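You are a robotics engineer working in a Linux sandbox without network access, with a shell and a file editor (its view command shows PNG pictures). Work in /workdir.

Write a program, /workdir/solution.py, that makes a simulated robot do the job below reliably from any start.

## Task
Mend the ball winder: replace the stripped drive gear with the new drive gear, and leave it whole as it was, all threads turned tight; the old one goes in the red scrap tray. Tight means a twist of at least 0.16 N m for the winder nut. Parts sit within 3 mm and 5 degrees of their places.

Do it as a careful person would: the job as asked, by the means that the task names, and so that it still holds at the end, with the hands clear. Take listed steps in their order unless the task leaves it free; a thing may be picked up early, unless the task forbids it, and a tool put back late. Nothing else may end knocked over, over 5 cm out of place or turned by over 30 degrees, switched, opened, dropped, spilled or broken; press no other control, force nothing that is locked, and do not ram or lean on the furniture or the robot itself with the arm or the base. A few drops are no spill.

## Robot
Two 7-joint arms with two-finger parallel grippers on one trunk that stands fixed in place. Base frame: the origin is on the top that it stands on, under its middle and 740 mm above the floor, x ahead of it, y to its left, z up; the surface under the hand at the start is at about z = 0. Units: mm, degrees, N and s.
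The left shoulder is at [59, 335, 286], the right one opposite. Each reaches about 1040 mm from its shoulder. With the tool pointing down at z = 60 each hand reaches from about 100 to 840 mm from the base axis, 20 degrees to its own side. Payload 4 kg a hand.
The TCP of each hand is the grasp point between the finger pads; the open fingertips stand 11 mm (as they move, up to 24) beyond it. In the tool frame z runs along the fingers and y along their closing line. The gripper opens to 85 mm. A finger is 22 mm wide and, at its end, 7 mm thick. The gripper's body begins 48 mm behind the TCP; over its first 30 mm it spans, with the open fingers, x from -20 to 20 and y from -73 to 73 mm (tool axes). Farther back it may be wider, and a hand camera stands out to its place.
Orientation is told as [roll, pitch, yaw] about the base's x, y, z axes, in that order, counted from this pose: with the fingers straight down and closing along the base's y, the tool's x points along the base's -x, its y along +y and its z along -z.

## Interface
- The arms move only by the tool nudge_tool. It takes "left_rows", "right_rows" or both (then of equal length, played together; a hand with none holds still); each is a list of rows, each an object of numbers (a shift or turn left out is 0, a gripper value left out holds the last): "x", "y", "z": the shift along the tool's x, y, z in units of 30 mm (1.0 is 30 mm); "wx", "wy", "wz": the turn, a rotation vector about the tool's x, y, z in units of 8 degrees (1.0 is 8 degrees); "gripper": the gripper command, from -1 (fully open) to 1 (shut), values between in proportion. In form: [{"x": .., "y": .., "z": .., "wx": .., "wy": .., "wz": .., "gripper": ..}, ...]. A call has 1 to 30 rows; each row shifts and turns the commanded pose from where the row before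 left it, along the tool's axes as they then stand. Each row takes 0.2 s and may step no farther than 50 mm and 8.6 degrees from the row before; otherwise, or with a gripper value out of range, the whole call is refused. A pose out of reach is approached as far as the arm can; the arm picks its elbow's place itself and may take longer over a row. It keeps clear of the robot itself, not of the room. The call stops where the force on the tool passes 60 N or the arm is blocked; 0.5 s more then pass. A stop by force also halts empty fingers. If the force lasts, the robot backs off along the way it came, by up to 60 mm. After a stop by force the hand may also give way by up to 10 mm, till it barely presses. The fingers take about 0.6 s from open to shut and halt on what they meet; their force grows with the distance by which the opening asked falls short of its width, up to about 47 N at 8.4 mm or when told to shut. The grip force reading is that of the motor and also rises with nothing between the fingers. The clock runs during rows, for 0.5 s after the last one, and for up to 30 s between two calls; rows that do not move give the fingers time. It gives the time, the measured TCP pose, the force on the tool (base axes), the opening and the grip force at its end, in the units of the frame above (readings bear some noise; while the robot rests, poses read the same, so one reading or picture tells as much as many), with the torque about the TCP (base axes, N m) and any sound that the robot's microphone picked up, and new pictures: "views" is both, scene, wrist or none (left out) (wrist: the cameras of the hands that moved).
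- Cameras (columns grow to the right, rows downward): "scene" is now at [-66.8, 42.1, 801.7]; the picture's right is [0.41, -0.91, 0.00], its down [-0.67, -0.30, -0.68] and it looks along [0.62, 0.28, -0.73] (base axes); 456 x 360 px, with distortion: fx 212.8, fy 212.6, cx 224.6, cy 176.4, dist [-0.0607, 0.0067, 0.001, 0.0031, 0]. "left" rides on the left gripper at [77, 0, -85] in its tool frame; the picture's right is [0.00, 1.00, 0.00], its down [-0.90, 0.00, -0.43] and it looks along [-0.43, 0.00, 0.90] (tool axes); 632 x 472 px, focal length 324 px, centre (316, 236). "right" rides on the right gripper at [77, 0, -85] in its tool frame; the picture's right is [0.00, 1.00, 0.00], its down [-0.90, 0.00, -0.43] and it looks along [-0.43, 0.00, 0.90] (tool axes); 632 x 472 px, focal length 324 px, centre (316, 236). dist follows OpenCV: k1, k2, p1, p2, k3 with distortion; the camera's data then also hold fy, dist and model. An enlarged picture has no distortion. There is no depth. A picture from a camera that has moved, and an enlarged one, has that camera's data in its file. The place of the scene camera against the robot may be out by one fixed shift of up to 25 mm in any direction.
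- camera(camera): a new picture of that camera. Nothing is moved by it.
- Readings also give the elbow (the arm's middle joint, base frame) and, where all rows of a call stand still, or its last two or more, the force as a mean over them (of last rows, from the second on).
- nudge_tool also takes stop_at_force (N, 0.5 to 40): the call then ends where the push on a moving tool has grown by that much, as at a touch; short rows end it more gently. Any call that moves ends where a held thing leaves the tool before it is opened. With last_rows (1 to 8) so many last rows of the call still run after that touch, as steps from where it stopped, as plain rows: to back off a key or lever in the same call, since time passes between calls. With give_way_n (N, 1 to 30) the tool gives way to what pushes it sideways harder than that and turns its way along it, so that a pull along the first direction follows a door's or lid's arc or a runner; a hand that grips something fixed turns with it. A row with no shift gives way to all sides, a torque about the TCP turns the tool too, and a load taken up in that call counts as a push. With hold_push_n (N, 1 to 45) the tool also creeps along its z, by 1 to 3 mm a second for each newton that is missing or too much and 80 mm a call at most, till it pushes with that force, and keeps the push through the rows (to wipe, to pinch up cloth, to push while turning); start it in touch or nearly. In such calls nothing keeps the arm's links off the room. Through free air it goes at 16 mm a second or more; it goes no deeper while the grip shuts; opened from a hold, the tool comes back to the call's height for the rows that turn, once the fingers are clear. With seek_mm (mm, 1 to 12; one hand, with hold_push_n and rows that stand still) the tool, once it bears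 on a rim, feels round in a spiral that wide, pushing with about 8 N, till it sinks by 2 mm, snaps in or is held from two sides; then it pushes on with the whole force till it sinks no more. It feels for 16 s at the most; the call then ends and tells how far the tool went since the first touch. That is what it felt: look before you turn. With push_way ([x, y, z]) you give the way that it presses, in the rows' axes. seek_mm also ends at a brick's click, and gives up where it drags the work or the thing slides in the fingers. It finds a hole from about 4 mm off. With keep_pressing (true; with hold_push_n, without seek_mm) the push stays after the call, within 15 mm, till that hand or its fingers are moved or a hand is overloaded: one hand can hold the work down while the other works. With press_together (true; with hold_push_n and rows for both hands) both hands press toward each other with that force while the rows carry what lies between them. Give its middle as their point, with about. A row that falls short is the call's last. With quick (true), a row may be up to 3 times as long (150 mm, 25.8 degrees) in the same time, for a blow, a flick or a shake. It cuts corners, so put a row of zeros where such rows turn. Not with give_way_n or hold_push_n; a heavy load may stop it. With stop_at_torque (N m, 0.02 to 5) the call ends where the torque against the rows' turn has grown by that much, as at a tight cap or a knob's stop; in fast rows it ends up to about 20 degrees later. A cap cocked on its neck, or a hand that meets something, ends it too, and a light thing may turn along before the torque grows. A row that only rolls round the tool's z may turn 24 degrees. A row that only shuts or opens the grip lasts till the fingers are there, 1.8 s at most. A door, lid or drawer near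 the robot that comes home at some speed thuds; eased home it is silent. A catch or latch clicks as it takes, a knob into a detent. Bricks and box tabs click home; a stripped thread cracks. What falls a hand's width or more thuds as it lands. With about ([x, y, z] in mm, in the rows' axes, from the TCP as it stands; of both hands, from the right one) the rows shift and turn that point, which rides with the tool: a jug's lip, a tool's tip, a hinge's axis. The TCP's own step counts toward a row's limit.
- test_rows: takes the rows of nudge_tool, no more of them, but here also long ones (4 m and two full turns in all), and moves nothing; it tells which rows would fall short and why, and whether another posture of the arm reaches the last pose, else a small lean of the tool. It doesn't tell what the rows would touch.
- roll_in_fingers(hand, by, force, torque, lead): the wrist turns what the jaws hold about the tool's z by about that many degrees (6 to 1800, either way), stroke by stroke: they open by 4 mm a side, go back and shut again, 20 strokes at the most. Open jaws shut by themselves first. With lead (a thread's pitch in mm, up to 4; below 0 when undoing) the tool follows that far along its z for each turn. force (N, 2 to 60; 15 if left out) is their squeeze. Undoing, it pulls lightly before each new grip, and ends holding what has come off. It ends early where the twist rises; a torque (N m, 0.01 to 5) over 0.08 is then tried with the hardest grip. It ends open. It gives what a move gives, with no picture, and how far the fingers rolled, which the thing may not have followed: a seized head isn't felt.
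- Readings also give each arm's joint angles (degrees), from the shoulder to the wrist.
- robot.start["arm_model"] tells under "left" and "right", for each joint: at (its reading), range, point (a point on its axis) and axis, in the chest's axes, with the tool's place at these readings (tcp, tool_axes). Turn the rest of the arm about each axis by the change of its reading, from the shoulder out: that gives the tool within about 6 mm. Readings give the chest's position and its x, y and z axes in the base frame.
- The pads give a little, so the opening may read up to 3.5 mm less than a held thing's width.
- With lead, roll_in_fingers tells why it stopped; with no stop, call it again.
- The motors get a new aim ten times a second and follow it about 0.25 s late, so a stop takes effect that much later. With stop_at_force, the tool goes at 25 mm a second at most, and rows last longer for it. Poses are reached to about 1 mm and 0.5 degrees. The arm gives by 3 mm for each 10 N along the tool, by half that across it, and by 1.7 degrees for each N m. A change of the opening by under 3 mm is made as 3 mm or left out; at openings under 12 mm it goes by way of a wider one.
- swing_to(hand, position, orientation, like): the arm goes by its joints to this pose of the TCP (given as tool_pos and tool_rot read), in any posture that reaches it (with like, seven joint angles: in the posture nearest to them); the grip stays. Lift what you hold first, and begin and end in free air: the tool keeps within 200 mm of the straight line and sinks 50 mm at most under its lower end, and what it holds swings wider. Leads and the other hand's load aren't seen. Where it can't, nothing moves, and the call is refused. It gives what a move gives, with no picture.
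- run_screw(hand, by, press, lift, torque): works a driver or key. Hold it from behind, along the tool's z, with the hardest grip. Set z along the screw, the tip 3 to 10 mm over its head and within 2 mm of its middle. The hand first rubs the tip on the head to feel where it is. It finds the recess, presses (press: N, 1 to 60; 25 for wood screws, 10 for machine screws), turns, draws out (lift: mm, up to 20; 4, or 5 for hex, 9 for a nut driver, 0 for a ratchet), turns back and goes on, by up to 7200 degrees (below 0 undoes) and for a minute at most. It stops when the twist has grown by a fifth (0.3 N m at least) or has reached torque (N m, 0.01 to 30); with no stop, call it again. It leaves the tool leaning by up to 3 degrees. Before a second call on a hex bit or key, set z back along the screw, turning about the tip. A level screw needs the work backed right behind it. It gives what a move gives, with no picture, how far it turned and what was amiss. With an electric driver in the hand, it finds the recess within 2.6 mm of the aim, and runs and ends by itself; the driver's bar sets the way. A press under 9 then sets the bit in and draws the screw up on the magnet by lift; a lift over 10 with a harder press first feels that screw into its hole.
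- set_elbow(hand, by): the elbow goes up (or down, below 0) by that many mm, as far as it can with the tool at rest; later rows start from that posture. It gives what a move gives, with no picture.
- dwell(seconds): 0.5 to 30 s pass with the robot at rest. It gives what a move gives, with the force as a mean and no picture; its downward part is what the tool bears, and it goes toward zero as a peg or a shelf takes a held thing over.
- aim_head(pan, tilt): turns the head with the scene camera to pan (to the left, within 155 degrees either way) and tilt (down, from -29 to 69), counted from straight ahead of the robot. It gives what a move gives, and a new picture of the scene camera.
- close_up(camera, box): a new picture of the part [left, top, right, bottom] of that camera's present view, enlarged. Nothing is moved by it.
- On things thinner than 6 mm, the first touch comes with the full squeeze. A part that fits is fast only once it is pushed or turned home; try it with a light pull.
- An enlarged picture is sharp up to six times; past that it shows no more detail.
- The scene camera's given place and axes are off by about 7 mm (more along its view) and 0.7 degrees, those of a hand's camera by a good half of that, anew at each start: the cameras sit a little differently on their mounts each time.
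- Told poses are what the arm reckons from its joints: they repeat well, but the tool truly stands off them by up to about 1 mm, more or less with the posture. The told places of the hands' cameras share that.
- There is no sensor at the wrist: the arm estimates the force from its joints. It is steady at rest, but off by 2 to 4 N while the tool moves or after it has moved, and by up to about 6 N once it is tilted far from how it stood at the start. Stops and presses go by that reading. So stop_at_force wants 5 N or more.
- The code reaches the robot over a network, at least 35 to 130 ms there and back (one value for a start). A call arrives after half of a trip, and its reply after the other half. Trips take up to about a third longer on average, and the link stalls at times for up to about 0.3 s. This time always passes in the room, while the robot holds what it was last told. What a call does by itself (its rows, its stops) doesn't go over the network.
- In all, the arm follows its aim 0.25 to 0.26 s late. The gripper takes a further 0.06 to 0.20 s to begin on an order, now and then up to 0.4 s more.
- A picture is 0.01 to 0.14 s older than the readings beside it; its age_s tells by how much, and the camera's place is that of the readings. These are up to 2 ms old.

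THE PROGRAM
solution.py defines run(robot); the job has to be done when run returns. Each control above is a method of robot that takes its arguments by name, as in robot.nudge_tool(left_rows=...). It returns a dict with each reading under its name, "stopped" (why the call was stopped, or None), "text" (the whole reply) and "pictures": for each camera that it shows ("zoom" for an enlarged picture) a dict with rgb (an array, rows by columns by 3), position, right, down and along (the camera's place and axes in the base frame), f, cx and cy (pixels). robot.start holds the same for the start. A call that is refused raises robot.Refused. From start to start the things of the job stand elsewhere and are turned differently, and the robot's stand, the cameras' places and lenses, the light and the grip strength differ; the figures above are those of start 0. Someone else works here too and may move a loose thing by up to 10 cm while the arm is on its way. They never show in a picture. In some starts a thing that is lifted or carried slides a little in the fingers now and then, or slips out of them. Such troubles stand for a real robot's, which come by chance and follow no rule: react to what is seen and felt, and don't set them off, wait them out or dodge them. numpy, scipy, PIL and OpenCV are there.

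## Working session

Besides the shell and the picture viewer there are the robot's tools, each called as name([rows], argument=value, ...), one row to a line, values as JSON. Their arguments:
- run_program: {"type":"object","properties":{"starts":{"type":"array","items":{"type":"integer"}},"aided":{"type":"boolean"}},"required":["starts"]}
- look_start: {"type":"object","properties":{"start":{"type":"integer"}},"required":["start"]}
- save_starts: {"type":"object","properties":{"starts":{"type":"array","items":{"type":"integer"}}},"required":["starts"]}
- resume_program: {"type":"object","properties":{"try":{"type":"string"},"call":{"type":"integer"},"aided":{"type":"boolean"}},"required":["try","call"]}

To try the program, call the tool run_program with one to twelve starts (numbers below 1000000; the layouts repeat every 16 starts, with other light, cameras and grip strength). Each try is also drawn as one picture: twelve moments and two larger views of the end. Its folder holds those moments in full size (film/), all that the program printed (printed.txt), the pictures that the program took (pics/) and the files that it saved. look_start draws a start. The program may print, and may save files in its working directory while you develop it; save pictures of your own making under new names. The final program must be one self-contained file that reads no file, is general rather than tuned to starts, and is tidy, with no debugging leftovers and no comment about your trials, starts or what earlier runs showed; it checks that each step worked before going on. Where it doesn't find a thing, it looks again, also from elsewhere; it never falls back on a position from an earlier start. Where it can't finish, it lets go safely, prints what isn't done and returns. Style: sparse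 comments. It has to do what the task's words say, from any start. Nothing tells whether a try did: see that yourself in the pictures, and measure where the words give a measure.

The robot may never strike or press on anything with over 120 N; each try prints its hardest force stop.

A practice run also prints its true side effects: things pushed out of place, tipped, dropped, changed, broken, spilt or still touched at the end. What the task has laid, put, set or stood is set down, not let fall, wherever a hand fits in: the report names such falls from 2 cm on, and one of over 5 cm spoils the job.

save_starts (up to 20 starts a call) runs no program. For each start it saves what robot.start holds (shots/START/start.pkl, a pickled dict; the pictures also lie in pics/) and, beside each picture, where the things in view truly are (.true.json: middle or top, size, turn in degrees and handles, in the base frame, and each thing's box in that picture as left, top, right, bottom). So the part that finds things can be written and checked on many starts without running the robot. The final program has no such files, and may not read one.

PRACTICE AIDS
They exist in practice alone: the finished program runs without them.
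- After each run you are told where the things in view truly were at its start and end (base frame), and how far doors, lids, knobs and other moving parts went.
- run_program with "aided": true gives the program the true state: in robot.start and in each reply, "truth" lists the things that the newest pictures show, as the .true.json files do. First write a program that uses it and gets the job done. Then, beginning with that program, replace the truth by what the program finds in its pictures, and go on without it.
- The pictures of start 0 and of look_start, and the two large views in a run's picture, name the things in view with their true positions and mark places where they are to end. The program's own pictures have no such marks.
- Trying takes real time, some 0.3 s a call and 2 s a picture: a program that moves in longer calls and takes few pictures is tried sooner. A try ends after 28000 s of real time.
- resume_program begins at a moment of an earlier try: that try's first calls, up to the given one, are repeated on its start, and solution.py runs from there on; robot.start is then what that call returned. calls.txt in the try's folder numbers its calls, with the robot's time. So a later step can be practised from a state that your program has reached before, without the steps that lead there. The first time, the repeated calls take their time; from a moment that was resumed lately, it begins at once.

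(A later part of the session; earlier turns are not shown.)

View /workdir/pics/all_scene.png

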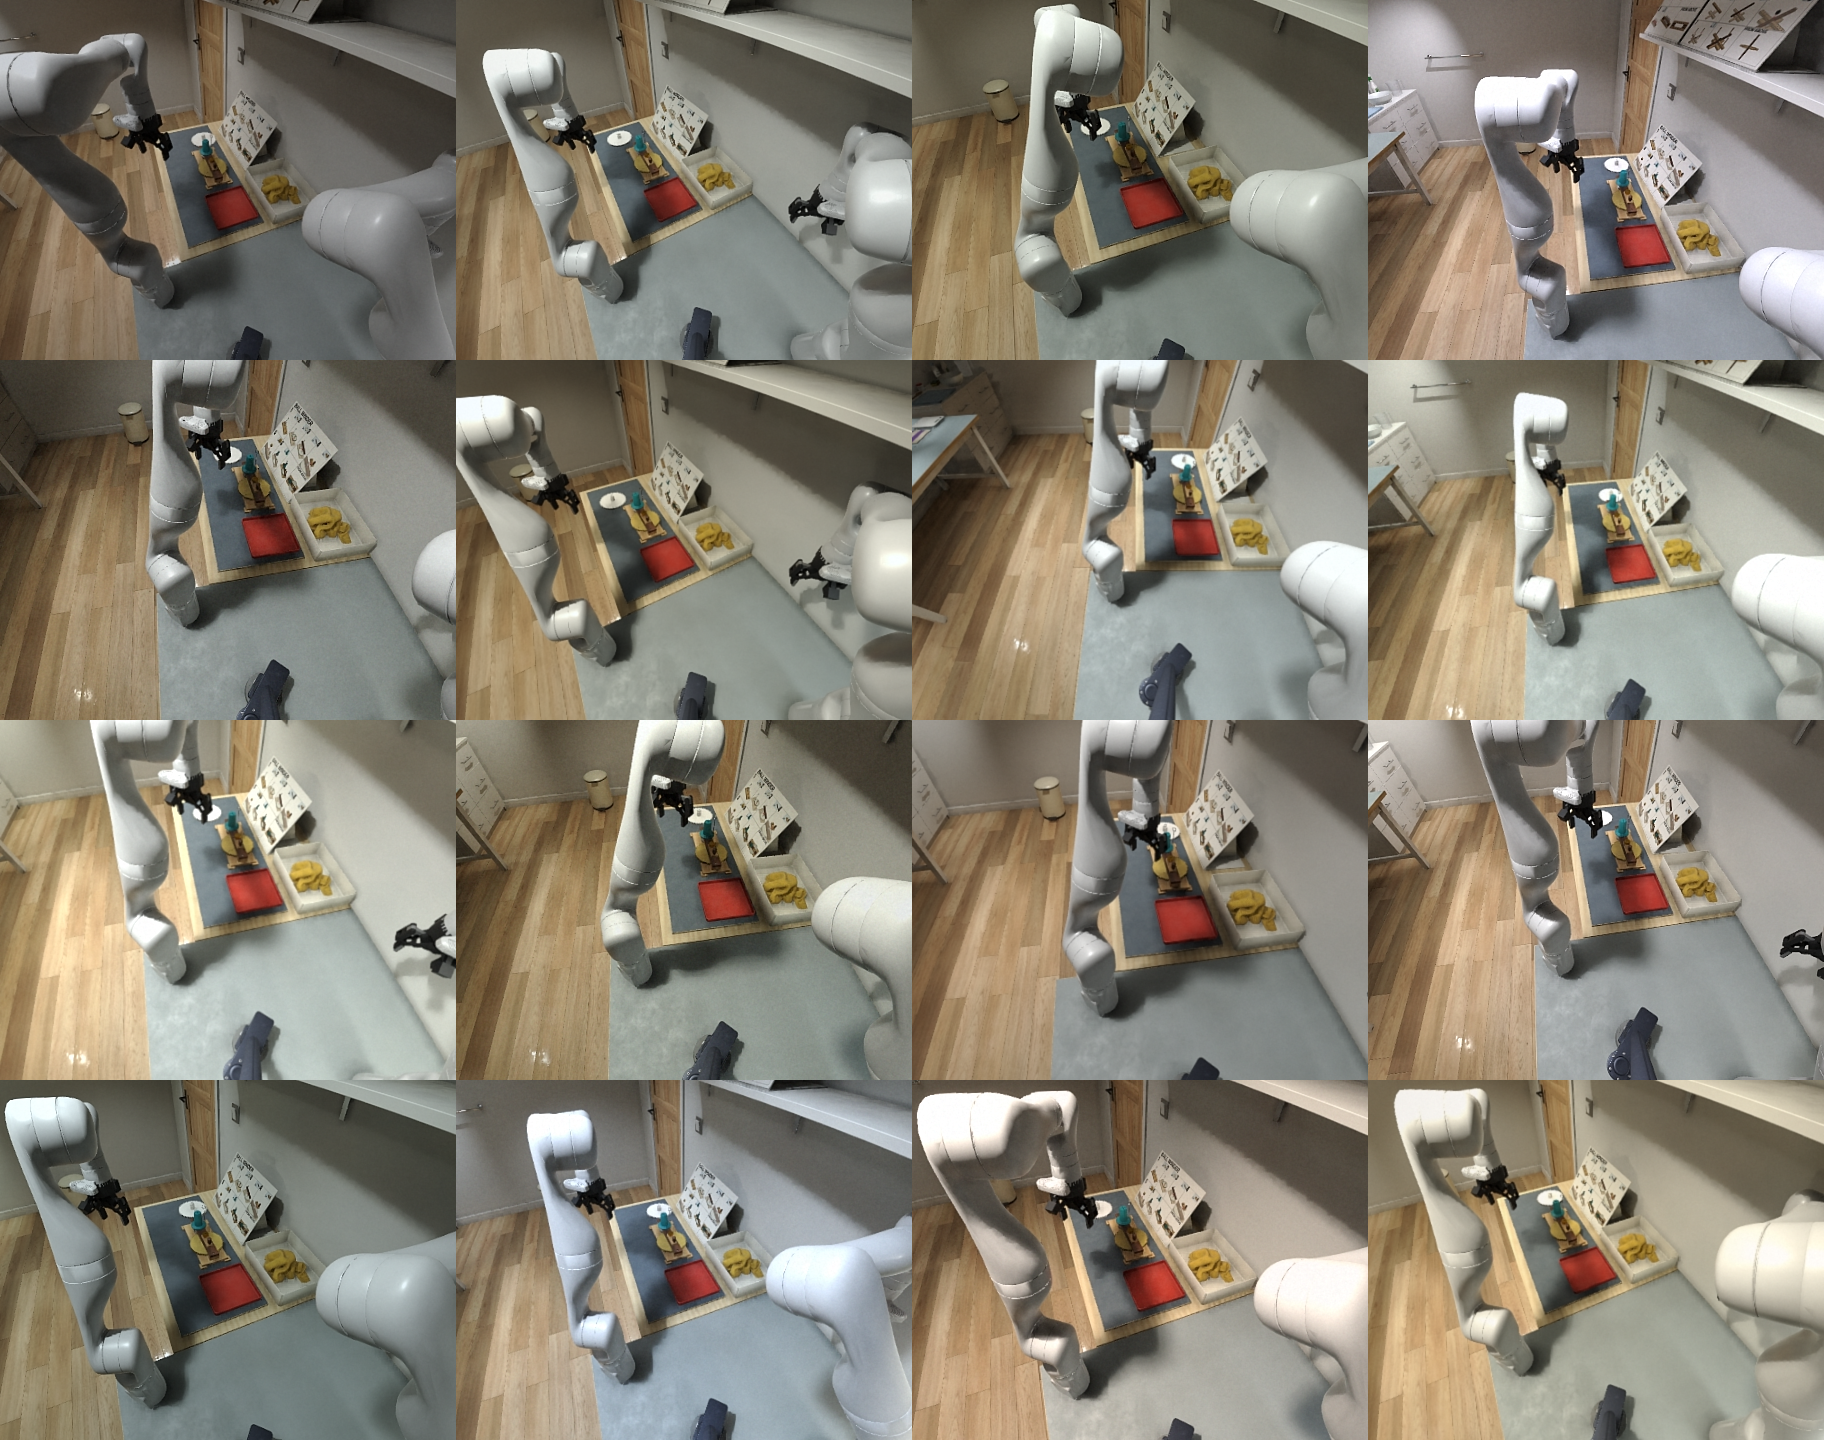

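View /workdir/pics/all_left.png

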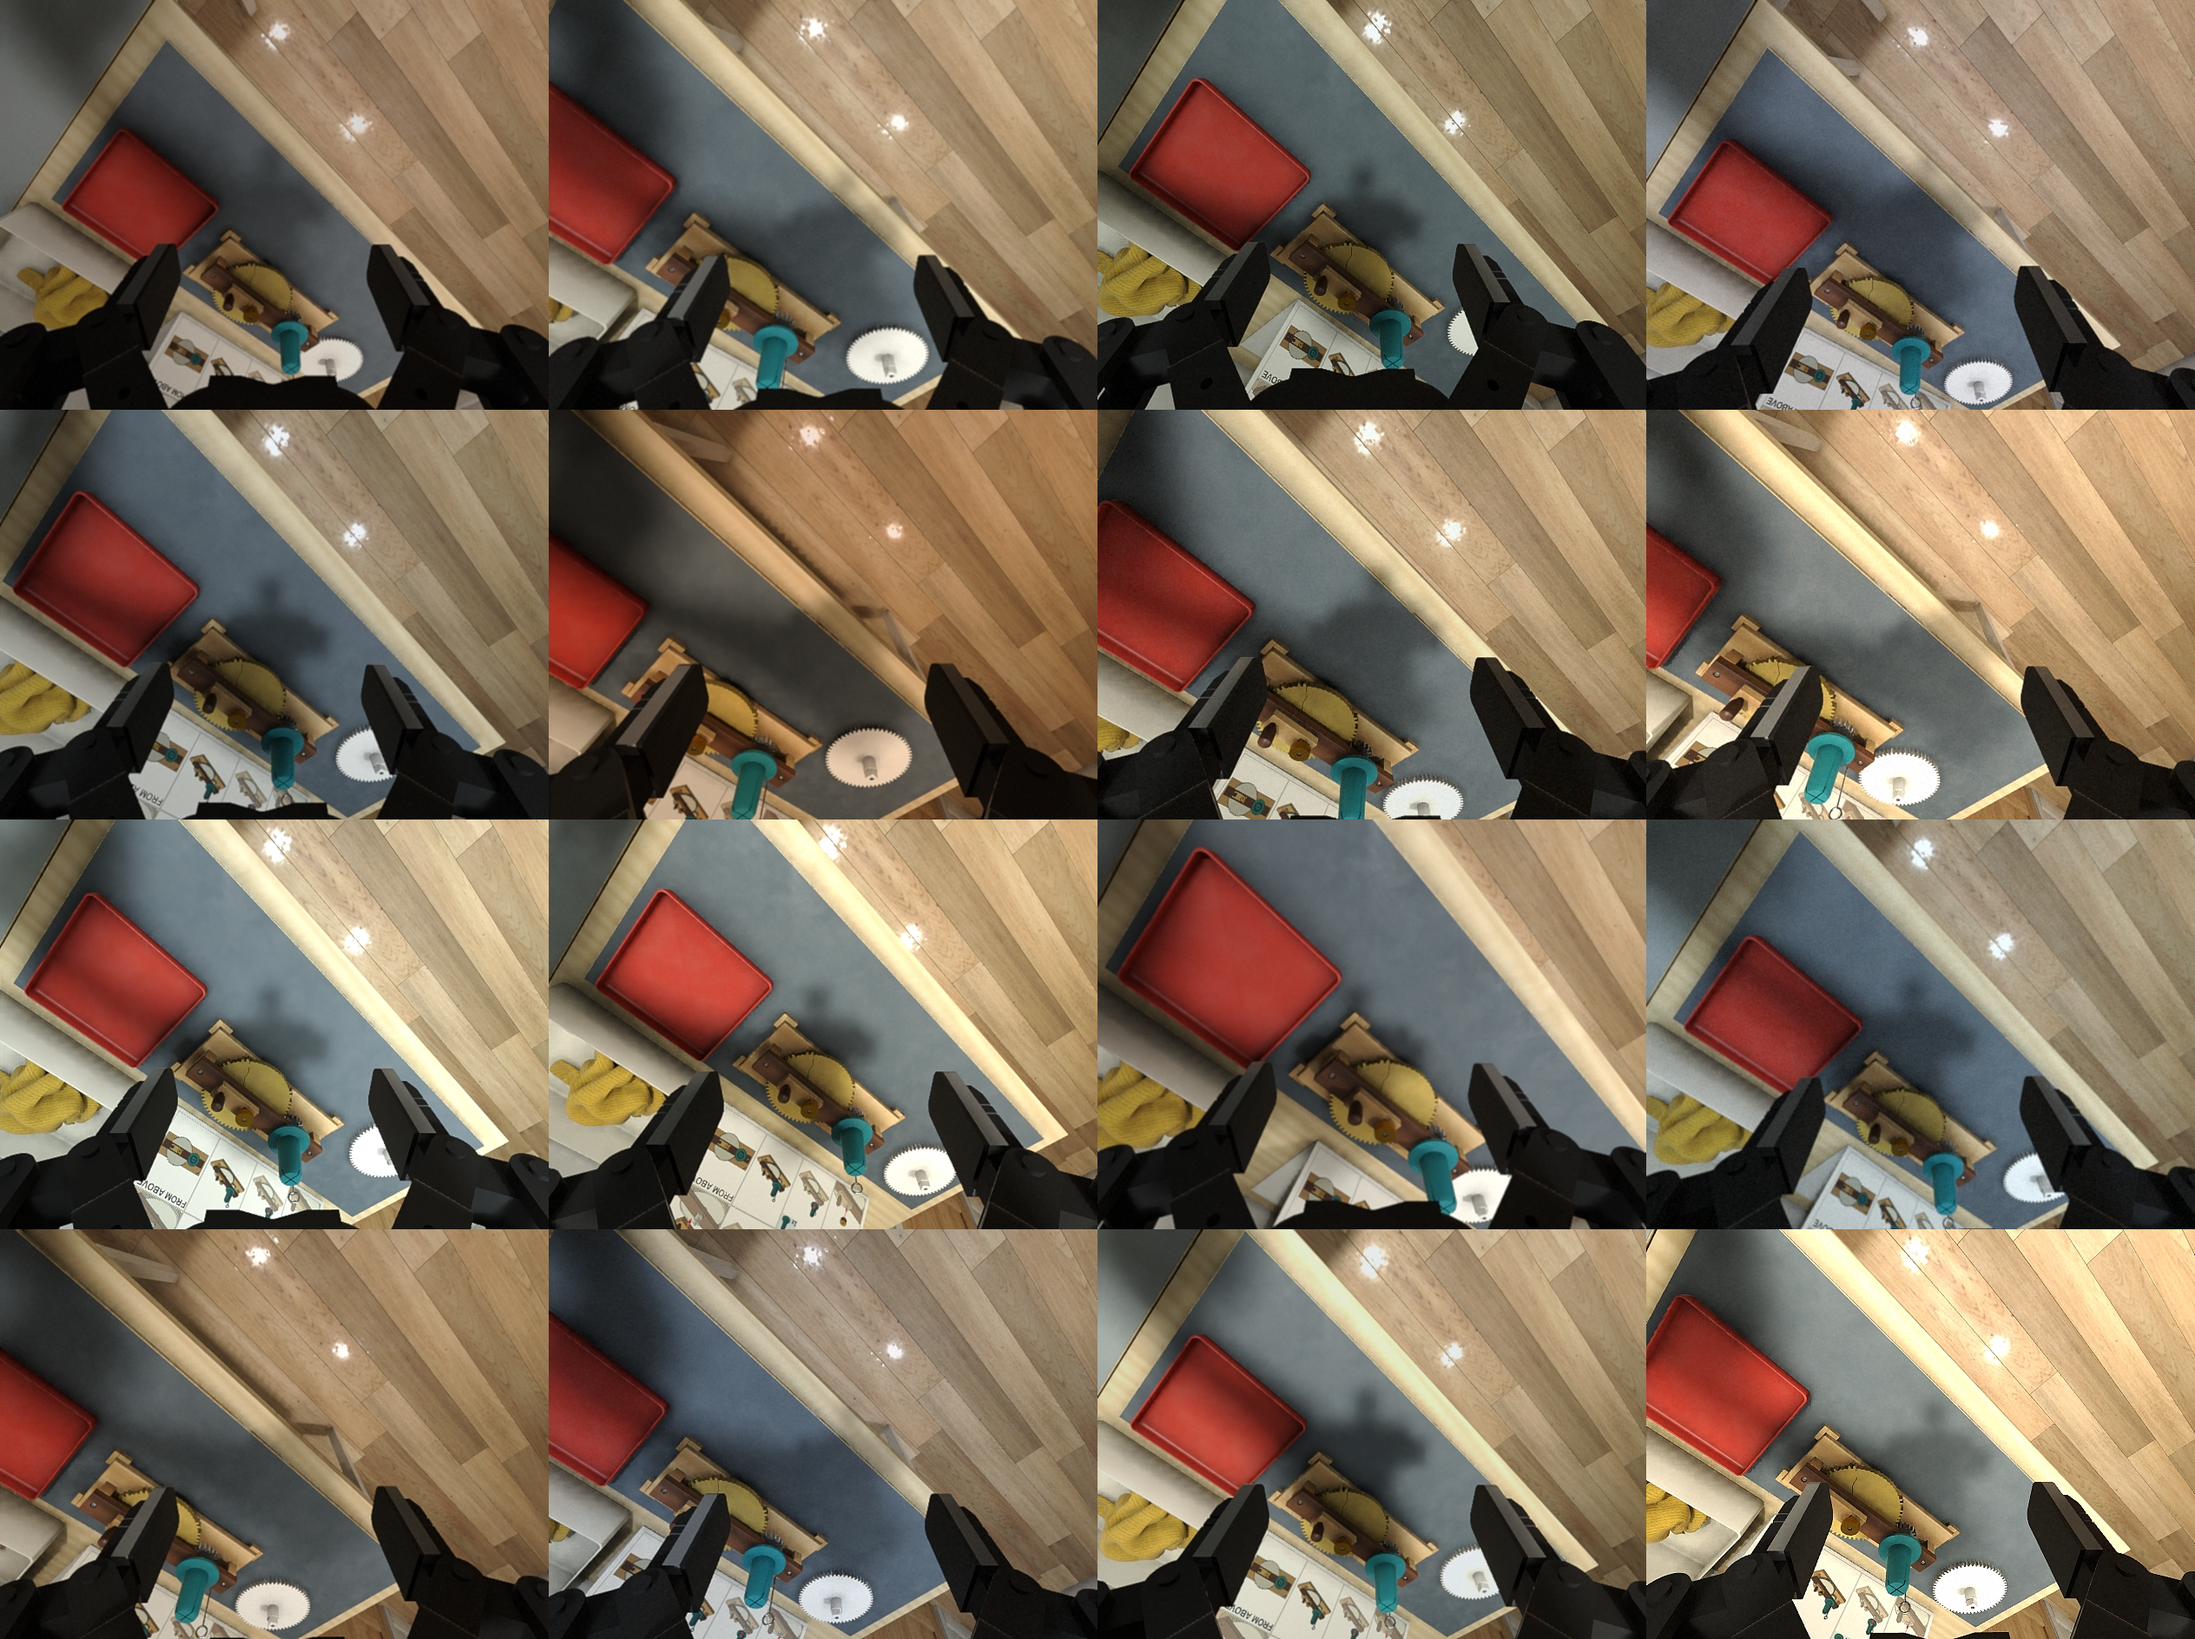

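```bash
cd /workdir; cat > base.py <<'E'
import numpy as np, cv2, pickle, time
from scipy.spatial.transform import Rotation as Rot
R0=np.diag([-1.,1,-1])
def rot_of(rpy): return Rot.from_euler('xyz',rpy,degrees=True).as_matrix()@R0
def rpy_of(R): return Rot.from_matrix(R@R0.T).as_euler('xyz',degrees=True)
def Rz(a): return Rot.from_euler('z',a,degrees=True).as_matrix()
def Ry(a): return Rot.from_euler('y',a,degrees=True).as_matrix()
def Rx(a): return Rot.from_euler('x',a,degrees=True).as_matrix()
class Arm:
    def __init__(s,robot):
        s.r=robot; s.last=robot.start; s.n=0
    @property
    def p(s): return np.array(s.last['left_tool_pos'])
    @property
    def R(s): return rot_of(s.last['left_tool_rot'])
    def rows(s,p,R,step=40,turn=8,p0=None,R0_=None):
        p0=s.p if p0 is None else p0; Ra=s.R if R0_ is None else R0_
        rv=Rot.from_matrix(Ra.T@R).as_rotvec(degrees=True)
        d=np.array(p,float)-p0
        n=max(1,int(np.ceil(max(np.linalg.norm(d)/step,np.linalg.norm(rv)/turn))))
        out=[]
        for i in range(n):
            Ri=Ra@Rot.from_rotvec(rv*i/n,degrees=True).as_matrix()
            t=Ri.T@d/n/30; w=rv/n/8
            out.append(dict(x=t[0],y=t[1],z=t[2],wx=w[0],wy=w[1],wz=w[2]))
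        return [{k:float(v) for k,v in r.items()} for r in out]
    def go(s,p,R=None,step=40,turn=8,tag='',**kw):
        R=s.R if R is None else R
        rows=s.rows(p,R,step,turn)
        for i in range(0,len(rows),30):
            s.last=s.r.nudge_tool(left_rows=rows[i:i+30],**kw)
            if s.last['stopped']: break
        s.say(tag+' go %s'%np.round(p,1))
        return s.last
    def say(s,tag):
        l=s.last
        print(tag,'| t',l['time'],'p',l['left_tool_pos'],l['left_tool_rot'],'F',l['left_ft_force'],'T',l['left_ft_torque'],'g',l['left_grip_width'],l['left_grip_force'],'stop',l['stopped'],'J',l['left_joint angles'],'E',l['left_elbow'])
    def grip(s,w):
        g=float(np.clip(1-2*w/85,-1,1))
        s.last=s.r.nudge_tool(left_rows=[{'gripper':g}]); s.say('grip %s'%w); return s.last
    def pic(s,name,cam='left',box=None):
        r=s.r.camera(camera=cam) if box is None else s.r.close_up(camera=cam,box=box)
        pc=r['pictures'][cam if box is None else 'zoom']
        cv2.imwrite(name+'.png',pc['rgb'][:,:,::-1])
        pickle.dump(dict(pc,tool_p=s.p,tool_R=s.R,truth=r.get('truth')),open(name+'.pkl','wb'))
        return pc
def look_pose(target,dist,yaw,tilt=0):
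    """tool pose whose camera looks at target; tilt leans camera from vertical."""
    R=Rz(yaw)@Ry(25.5-tilt)@R0
    cam=np.array([77,0,-85.]); al=np.array([-0.43,0,0.9026])
    return np.array(target)-R@(al*dist)-R@cam,R
E
cat > solution.py <<'E'
exec(open('/workdir/base.py').read())
def run(robot):
    a=Arm(robot)
    r=robot.aim_head(pan=25,tilt=35); print(r['text'])
    a.pic('scene0','scene')
    a.go([560,560,300],Rz(-45)@R0)
    a.pic('v0')
    a.go([620,520,260],Rz(-45)@Ry(-25)@R0)
    a.pic('v1')
    a.pic('v1z',box=[158,118,474,354])
    a.go([620,520,260],Rz(-45)@Ry(-55)@R0)
    a.pic('v2')
    a.pic('v2z',box=[158,118,474,354])
    p,R=look_pose([693,453,60],300,45)
    a.go([600,500,280],Rz(0)@R0)
    a.go(p,R)
    a.pic('v3')
    a.pic('v3z',box=[158,118,474,354])
E
```

```text
(no output)
```

run_program(starts=[0], aided=true)

```text
start 0: the program ran to its end; ended at 13 s after 14 calls; force stops 0; side effects: none; picture: runs/003_start0/film.png
truly, at the start (base frame, mm): new drive gear middle [892.0, 602.0, 34.0], turned 140.0 degrees; winder bridge middle [693.0, 453.0, 57.0], turned -135.0 degrees; winder crank middle [656.0, 415.0, 88.0], turned -135.0 degrees; winder bobbin middle [742.0, 502.0, 103.0], turned -135.0 degrees; winder nut middle [672.0, 431.0, 86.0], turned -135.0 degrees; stripped drive gear middle [672.0, 431.0, 54.0], turned -135.0 degrees; red scrap tray top [488.0, 247.0, 15.0], turned 45.0 degrees; scrap tray middle [488.0, 247.0, 22.0], turned -135.0 degrees
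truly, at the end (base frame, mm): new drive gear middle [892.0, 602.0, 34.0], turned 140.0 degrees; winder bridge middle [693.0, 453.0, 57.0], turned -135.0 degrees; winder crank middle [656.0, 415.0, 88.0], turned -135.0 degrees; winder bobbin middle [742.0, 502.0, 103.0], turned -135.0 degrees; winder nut middle [672.0, 431.0, 86.0], turned -135.0 degrees; stripped drive gear middle [672.0, 431.0, 54.0], turned -135.0 degrees; red scrap tray top [488.0, 247.0, 15.0], turned 45.0 degrees; ball winder base middle [693.0, 453.0, 70.0], turned -135.0 degrees; winder board middle [651.0, 495.0, 11.0], turned -135.0 degrees; winder leaflet middle [965.0, 356.0, 133.0], turned -134.0 degrees; scrap tray middle [488.0, 247.0, 22.0], turned -135.0 degrees
time: 1.2
left_tool_pos: [353.7, 472.0, 360.3]
left_tool_rot: [0.0, 0.0, 0.0]
left_ft_force: [0.2, -0.2, 0.0]
left_ft_torque: [0.03, 0.03, -0.01]
left_grip_width: 85.3
left_grip_force: 0.1
left_joint angles: [-10.4, 1.5, 16.3, 95.3, -0.4, 83.3, -153.3]
left_elbow: [72.0, 337.8, 705.8]
right_tool_pos: [364.1, -257.5, 244.1]
right_tool_rot: [0.0, -0.1, 0.1]
right_ft_force: [0.1, 0.2, 0.4]
right_ft_torque: [-0.05, 0.01, -0.01]
right_grip_width: 85.3
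right_grip_force: 0.0
right_joint angles: [-105.9, -41.9, -74.6, 112.3, -40.4, 83.1, -137.9]
right_elbow: [129.0, -53.0, 595.0]
chest position: [0.0, 0.1, 285.8]
chest axes: [[1.0, 0.0, 0.0], [0.0, 1.0, 0.0], [0.0, 0.0, 1.0]]
head pan, tilt: [24.9, 35.0]
 go [560 560 300] | t 3.9 p [559.6, 559.9, 300.7] [0.0, 0.2, -45.1] F [-2.5, 0.5, 3.1] T [0.04, -0.4, 0.07] g 85.3 0.0 stop None J [-19.1, 34.2, 11.5, 60.4, -6.3, 86.0, -105.8] E [283.1, 413.0, 633.1]
 go [620 520 260] | t 6.1 p [619.8, 520.2, 259.5] [-0.1, -25.1, -45.0] F [-1.1, 0.9, 2.5] T [0.14, -0.09, 0.0] g 85.3 0.0 stop None J [-30.0, 35.5, 2.4, 70.8, -27.6, 70.1, -94.3] E [269.0, 457.0, 627.9]
 go [620 520 260] | t 7.7 p [620.4, 519.9, 260.0] [0.4, -55.1, -45.3] F [-2.6, 0.3, 2.3] T [0.4, 0.0, 0.22] g 85.3 0.0 stop None J [-51.9, 40.4, -13.1, 83.7, -53.0, 65.2, -65.5] E [222.9, 547.1, 607.0]
 go [600 500 280] | t 10.4 p [599.8, 500.1, 280.1] [0.0, -0.2, 0.1] F [-1.6, 0.4, 2.5] T [-0.02, -0.09, -0.05] g 85.3 0.1 stop None J [-5.5, 37.7, 25.7, 59.9, -15.5, 85.2, -152.5] E [318.2, 361.1, 617.0]
 go [716.4 476.4 250.1] | t 12.4 p [650.2, 490.0, 265.5] [-2.3, 10.9, 19.4] F [-1.3, 0.1, 0.7] T [-0.05, -0.23, 0.13] g 85.3 0.0 stop None J [-9.6, 60.9, 50.3, 19.0, -46.0, 117.3, -175.5] E [424.0, 398.9, 485.9]
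```

```bash
cd /workdir; ls -R runs/003_start0; cat runs/003_start0/calls.txt
```

```text
runs/003_start0:
calls.txt
film
film.png
pics
printed.txt
scene0.pkl
scene0.png
solution.py
v0.pkl
v0.png
v1.pkl
v1.png
v1z.pkl
v1z.png
v2.pkl
v2.png
v2z.pkl
v2z.png
v3.pkl
v3.png
v3z.pkl
v3z.png

runs/003_start0/film:
00_0s.png
01_0s.png
02_1s.png
03_1s.png
04_1s.png
05_1s.png
06_1s.png
07_8s.png
08_8s.png
09_8s.png
10_13s.png
11_13s.png

runs/003_start0/pics:
000_left.json
000_left.png
000_right.json
000_right.png
000_scene.json
000_scene.png
001_scene.json
001_scene.png
002_scene.json
002_scene.png
004_left.json
004_left.png
006_left.json
006_left.png
007_zoom.json
007_zoom.png
010_left.json
010_left.png
011_zoom.json
011_zoom.png
014_left.json
014_left.png
015_zoom.json
015_zoom.png
1 1.2 s aim_head
2 1.3 s camera
3 3.9 s nudge_tool
4 4.0 s camera
5 6.1 s nudge_tool
6 6.2 s camera
7 6.3 s close_up
8 7.7 s nudge_tool
9 7.8 s camera
10 7.9 s close_up
11 10.4 s nudge_tool
12 12.4 s nudge_tool
13 12.5 s camera
14 12.6 s close_up
```

View /workdir/runs/003_start0/film.png

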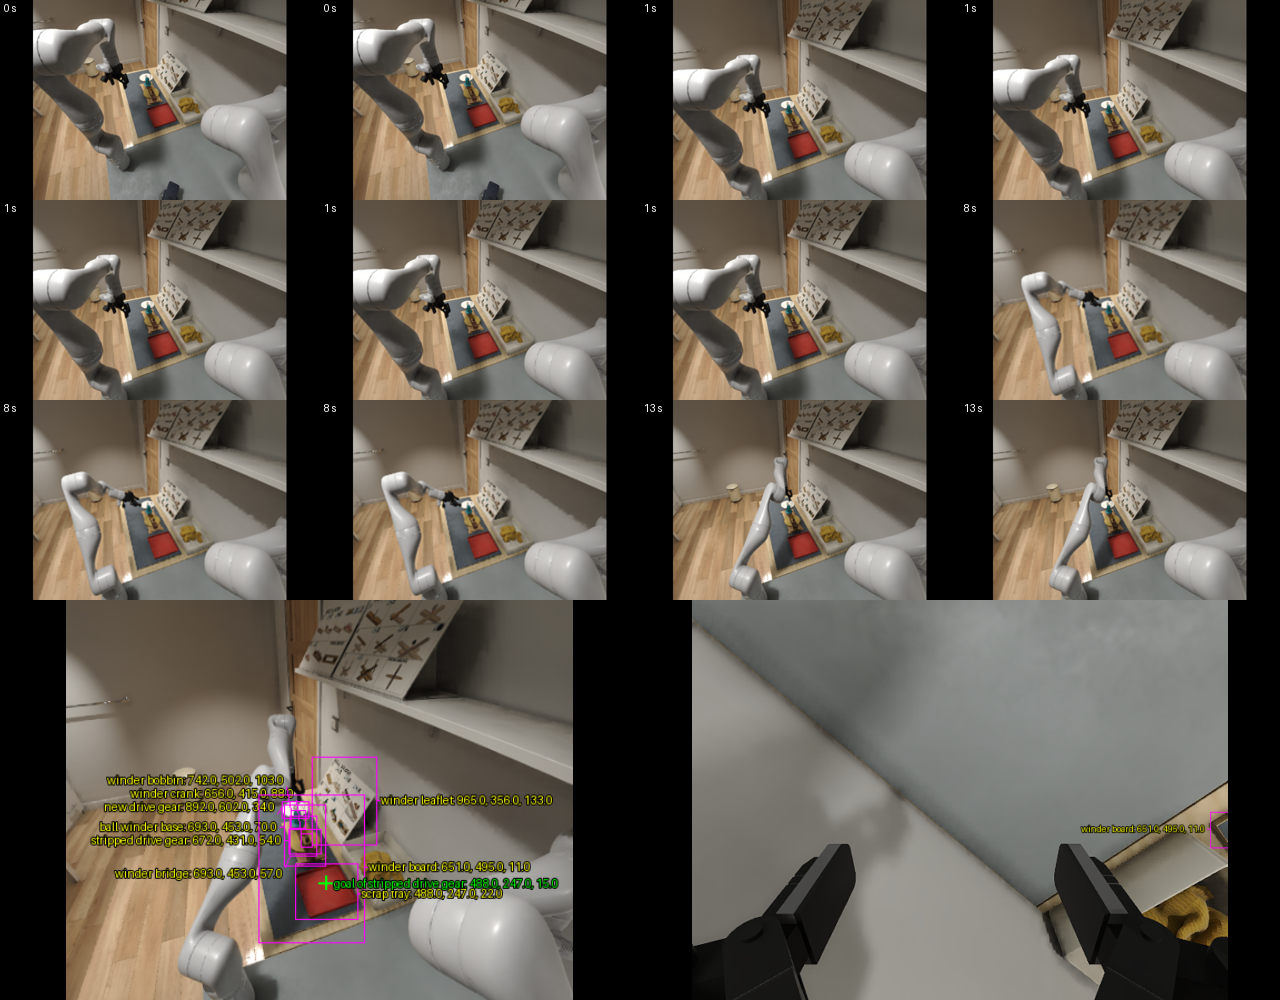

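```bash
cd /workdir; cat > mont.py <<'E'
import sys
from PIL import Image, ImageDraw
out=sys.argv[1]; cols=int(sys.argv[2]); fs=sys.argv[3:]
ims=[Image.open(f).convert('RGB') for f in fs]
w=max(i.width for i in ims); h=max(i.height for i in ims)
rows=(len(ims)+cols-1)//cols
M=Image.new('RGB',(w*cols,h*rows))
for k,(i,f) in enumerate(zip(ims,fs)):
    ImageDraw.Draw(i).text((3,3),'/'.join(f.split('/')[-2:]),fill=(255,255,0))
    M.paste(i,((k%cols)*w,(k//cols)*h))
M.save(out); print(M.size,[i.size for i in ims])
E
cd runs/003_start0; python3 ../../mont.py ../../pics/m.png 3 v0.png v1.png v1z.png v2.png v2z.png v3.png
```

```text
(1896, 944) [(632, 472), (632, 472), (632, 472), (632, 472), (632, 472), (632, 472)]
```

View /workdir/pics/m.png

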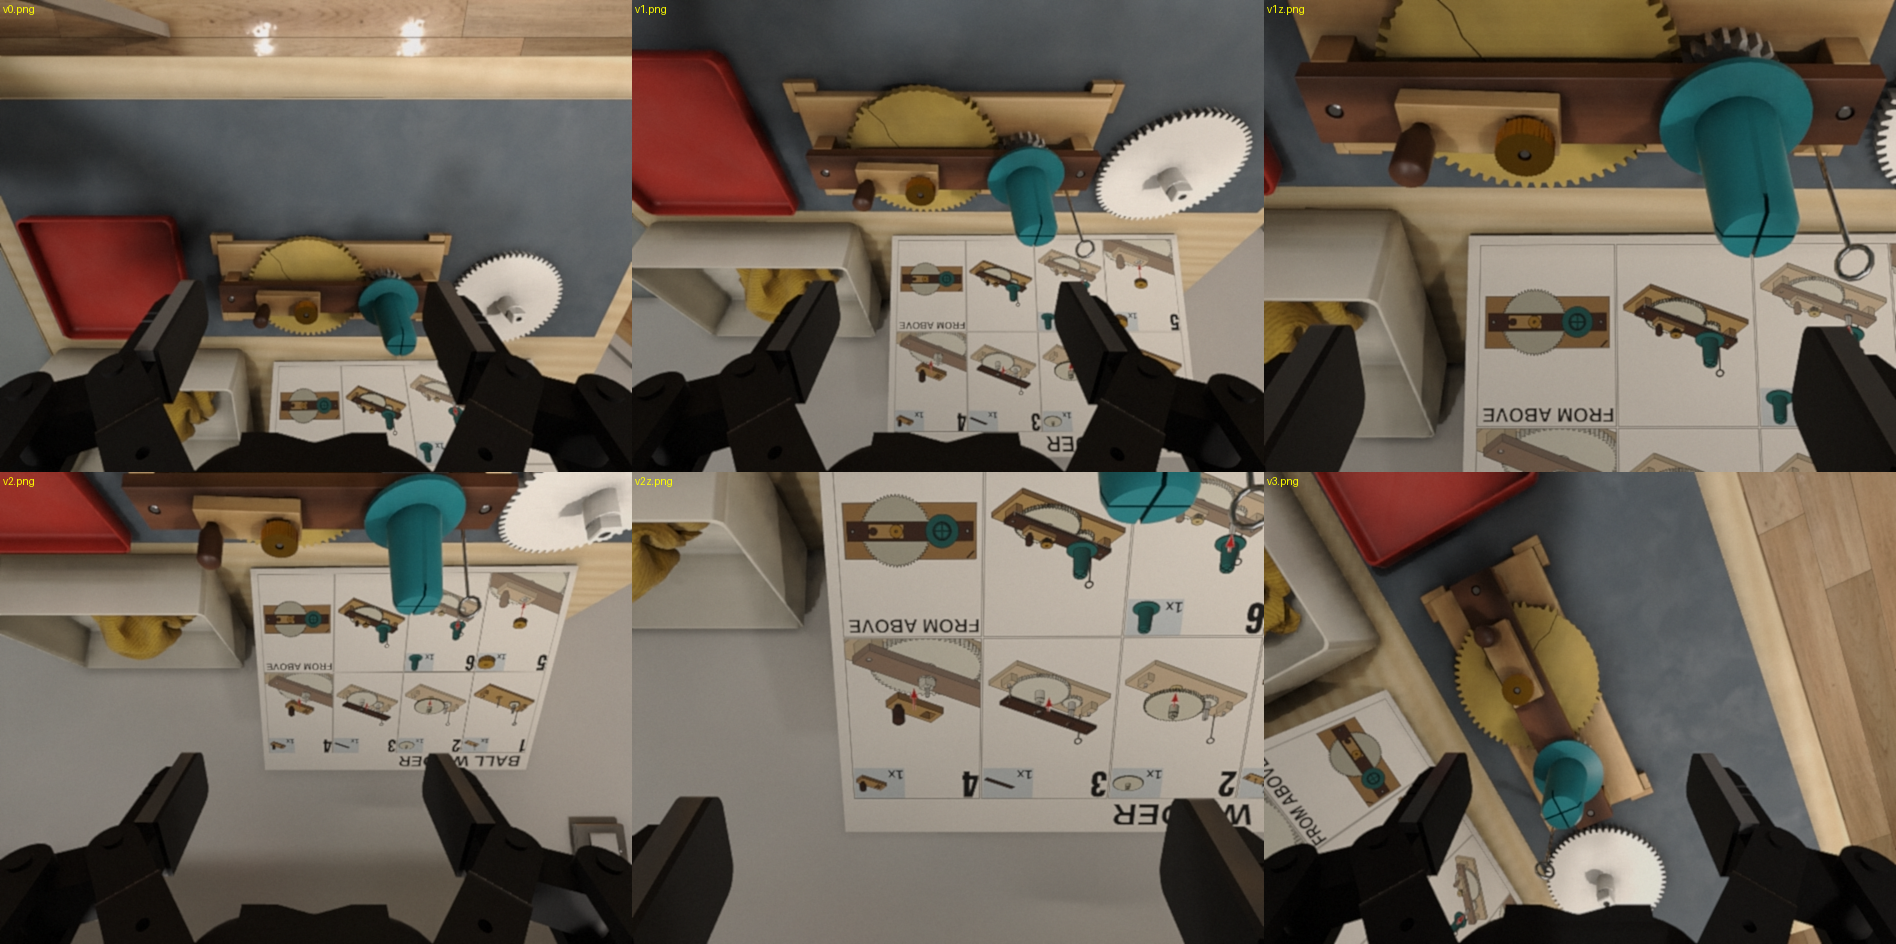

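```bash
cd /workdir; cat >> base.py <<'E'
def proj(pc,P):
    d=np.asarray(P,float)-pc['position']; z=d@pc['along']
    return np.stack([pc['cx']+pc['f']*(d@pc['right'])/z,pc['cy']+pc['f']*(d@pc['down'])/z],-1)
def zoom_at(a,name,pc,P,k=4):
    u,v=proj(pc,P); w,h=316/k,236/k
    u=np.clip(u,w,632-w); v=np.clip(v,h,472-h)
    return a.pic(name,box=[float(u-w),float(v-h),float(u+w),float(v+h)])
E
cat > solution.py <<'E'
exec(open('/workdir/base.py').read())
def run(robot):
    a=Arm(robot)
    a.go([560,560,300],Rz(-45)@R0)
    a.go([700,480,300],Rz(-45)@Ry(-60)@R0)
    a.go([780,460,260],Rz(-45)@Ry(-60)@R0)
    pc=a.pic('v2')
    for i in range(4):
        for j in range(2):
            P=np.array([965,356,133.])+np.array([.7,.7,0])*(1.5-i)*72+np.array([.35,-.35,.87])*(0.4-j)*110
            zoom_at(a,f'c{j}{i}',pc,P,4)
    a.go([700,480,300],Rz(-45)@Ry(-40)@R0)
    a.go([580,550,200],Rz(-45)@Ry(-60)@R0)
    a.go([590,510,70],Rz(-45)@Ry(-75)@R0)
    pc=a.pic('s0')
    zoom_at(a,'s1',pc,[672,431,60],3)
    zoom_at(a,'s2',pc,[742,502,60],3)
    zoom_at(a,'s3',pc,[605,365,40],3)
    a.go([680,610,70],Rz(-45)@Ry(-75)@R0)
    pc=a.pic('t0')
    zoom_at(a,'t1',pc,[742,502,60],3)
    zoom_at(a,'t2',pc,[790,550,60],3)
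    a.go([680,610,170],Rz(-45)@Ry(-50)@R0)
    a.go([820,660,130],Rz(-45)@Ry(-40)@R0)
    pc=a.pic('u0')
    zoom_at(a,'u1',pc,[892,602,40],4)
E
```

```text
(no output)
```

run_program(starts=[0], aided=true)

```text
start 0: the program ran to its end; ended at 19 s after 27 calls; force stops 1, the hardest at 60 N; side effects: none; picture: runs/004_start0/film.png
truly, at the start (base frame, mm): new drive gear middle [892.0, 602.0, 34.0], turned 140.0 degrees; winder bridge middle [693.0, 453.0, 57.0], turned -135.0 degrees; winder crank middle [656.0, 415.0, 88.0], turned -135.0 degrees; winder bobbin middle [742.0, 502.0, 103.0], turned -135.0 degrees; winder nut middle [672.0, 431.0, 86.0], turned -135.0 degrees; stripped drive gear middle [672.0, 431.0, 54.0], turned -135.0 degrees; red scrap tray top [488.0, 247.0, 15.0], turned 45.0 degrees; scrap tray middle [488.0, 247.0, 22.0], turned -135.0 degrees
truly, at the end (base frame, mm): new drive gear middle [892.0, 602.0, 34.0], turned 140.0 degrees; winder bridge middle [693.0, 453.0, 57.0], turned -135.0 degrees; winder crank middle [656.0, 415.0, 88.0], turned -135.0 degrees; winder bobbin middle [742.0, 502.0, 103.0], turned -135.0 degrees; stripped drive gear middle [672.0, 431.0, 54.0], turned -135.0 degrees; red scrap tray top [488.0, 247.0, 15.0], turned 45.0 degrees; winder board middle [651.0, 495.0, 11.0], turned -135.0 degrees; ball winder base middle [693.0, 453.0, 70.0], turned -135.0 degrees; winder leaflet middle [965.0, 356.0, 133.0], turned -134.0 degrees
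 go [560 560 300] | t 2.0 p [560.4, 560.4, 299.1] [0.2, 0.1, -45.0] F [-1.9, 0.8, 1.5] T [-0.07, -0.31, 0.17] g 85.3 0.1 stop None J [-19.1, 34.2, 11.5, 60.7, -6.4, 85.5, -105.9] E [283.0, 413.2, 632.9]
 go [700 480 300] | t 4.3 p [699.5, 480.1, 301.8] [-0.3, -60.1, -44.7] F [-1.9, -0.5, 3.8] T [0.41, 0.07, 0.22] g 85.3 0.0 stop None J [-44.8, 43.3, -14.4, 74.1, -56.6, 64.6, -73.4] E [260.0, 536.8, 592.9]
 go [780 460 260] | t 5.5 p [779.5, 459.6, 258.8] [-0.7, -60.1, -44.5] F [0.2, -2.1, 3.1] T [0.59, 0.24, 0.14] g 85.3 0.1 stop None J [-37.0, 53.4, -13.2, 61.5, -56.1, 61.5, -77.9] E [326.0, 537.1, 538.1]
 go [700 480 300] | t 8.4 p [699.8, 479.8, 298.8] [0.7, -40.2, -45.2] F [-2.0, 0.6, 1.7] T [0.4, -0.04, 0.12] g 85.3 0.0 stop None J [-31.4, 39.8, -2.1, 63.9, -40.1, 69.0, -92.8] E [287.0, 475.1, 609.1]
 go [580 550 200] | t 10.0 p [580.1, 550.2, 201.5] [0.0, -59.7, -45.0] F [-0.9, 1.4, 2.5] T [0.48, 0.04, 0.04] g 85.3 0.1 stop None J [-58.2, 46.8, -11.8, 88.4, -57.2, 67.2, -51.2] E [217.1, 593.2, 575.1]
 go [590 510  70] | t 11.6 p [589.6, 511.2, 74.2] [-2.0, -74.4, -43.2] F [-0.2, -1.1, 2.9] T [0.52, 0.16, 0.3] g 85.3 0.1 stop stopped in row 4 (left hand): the force on the tool passed its limit at 60 N (the readings are from after the stop); the commanded pose is now the measured one J [-62.6, 69.6, -19.0, 90.2, -65.7, 63.9, -27.8] E [236.1, 681.9, 434.0]
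 go [680 610  70] | t 13.4 p [680.2, 609.7, 72.5] [-0.4, -74.1, -44.5] F [-5.0, -2.9, 5.9] T [0.69, 0.38, 0.61] g 85.3 0.1 stop None J [-56.4, 79.1, -15.4, 55.6, -61.3, 75.0, -49.6] E [284.1, 676.9, 366.9]
 go [680 610 170] | t 15.9 p [677.3, 611.7, 169.0] [0.6, -51.0, -45.6] F [0.1, 0.4, 3.0] T [0.34, 0.2, 0.16] g 85.3 0.0 stop None J [-47.4, 58.1, -4.7, 59.6, -50.5, 71.4, -68.7] E [298.0, 596.1, 507.9]
 go [820 660 130] | t 18.7 p [776.1, 644.7, 142.4] [0.2, -43.6, -44.9] F [-1.1, -0.7, 1.3] T [0.21, -0.08, -0.02] g 85.3 0.1 stop None J [-39.5, 82.6, 6.0, 2.4, -49.3, 89.7, -97.4] E [378.9, 599.1, 339.1]
```

```bash
cd /workdir/runs/004_start0; python3 - <<'E'
from PIL import Image
import glob
for f in glob.glob('[cstuv]*.png'):
    if f.startswith('r_'): continue
    Image.open(f).rotate(180).save('r_'+f)
E
python3 ../../mont.py ../../pics/m.png 4 r_c0[0-3].png r_c1[0-3].png;  python3 ../../mont.py ../../pics/m2.png 3 r_s[0-3].png r_t[0-2].png r_u[01].png
```

```text
(2528, 944) [(632, 472), (632, 472), (632, 472), (632, 472), (632, 472), (632, 472), (632, 472), (632, 472)]
(1896, 1416) [(632, 472), (632, 472), (632, 472), (632, 472), (632, 472), (632, 472), (632, 472), (632, 472), (632, 472)]
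```

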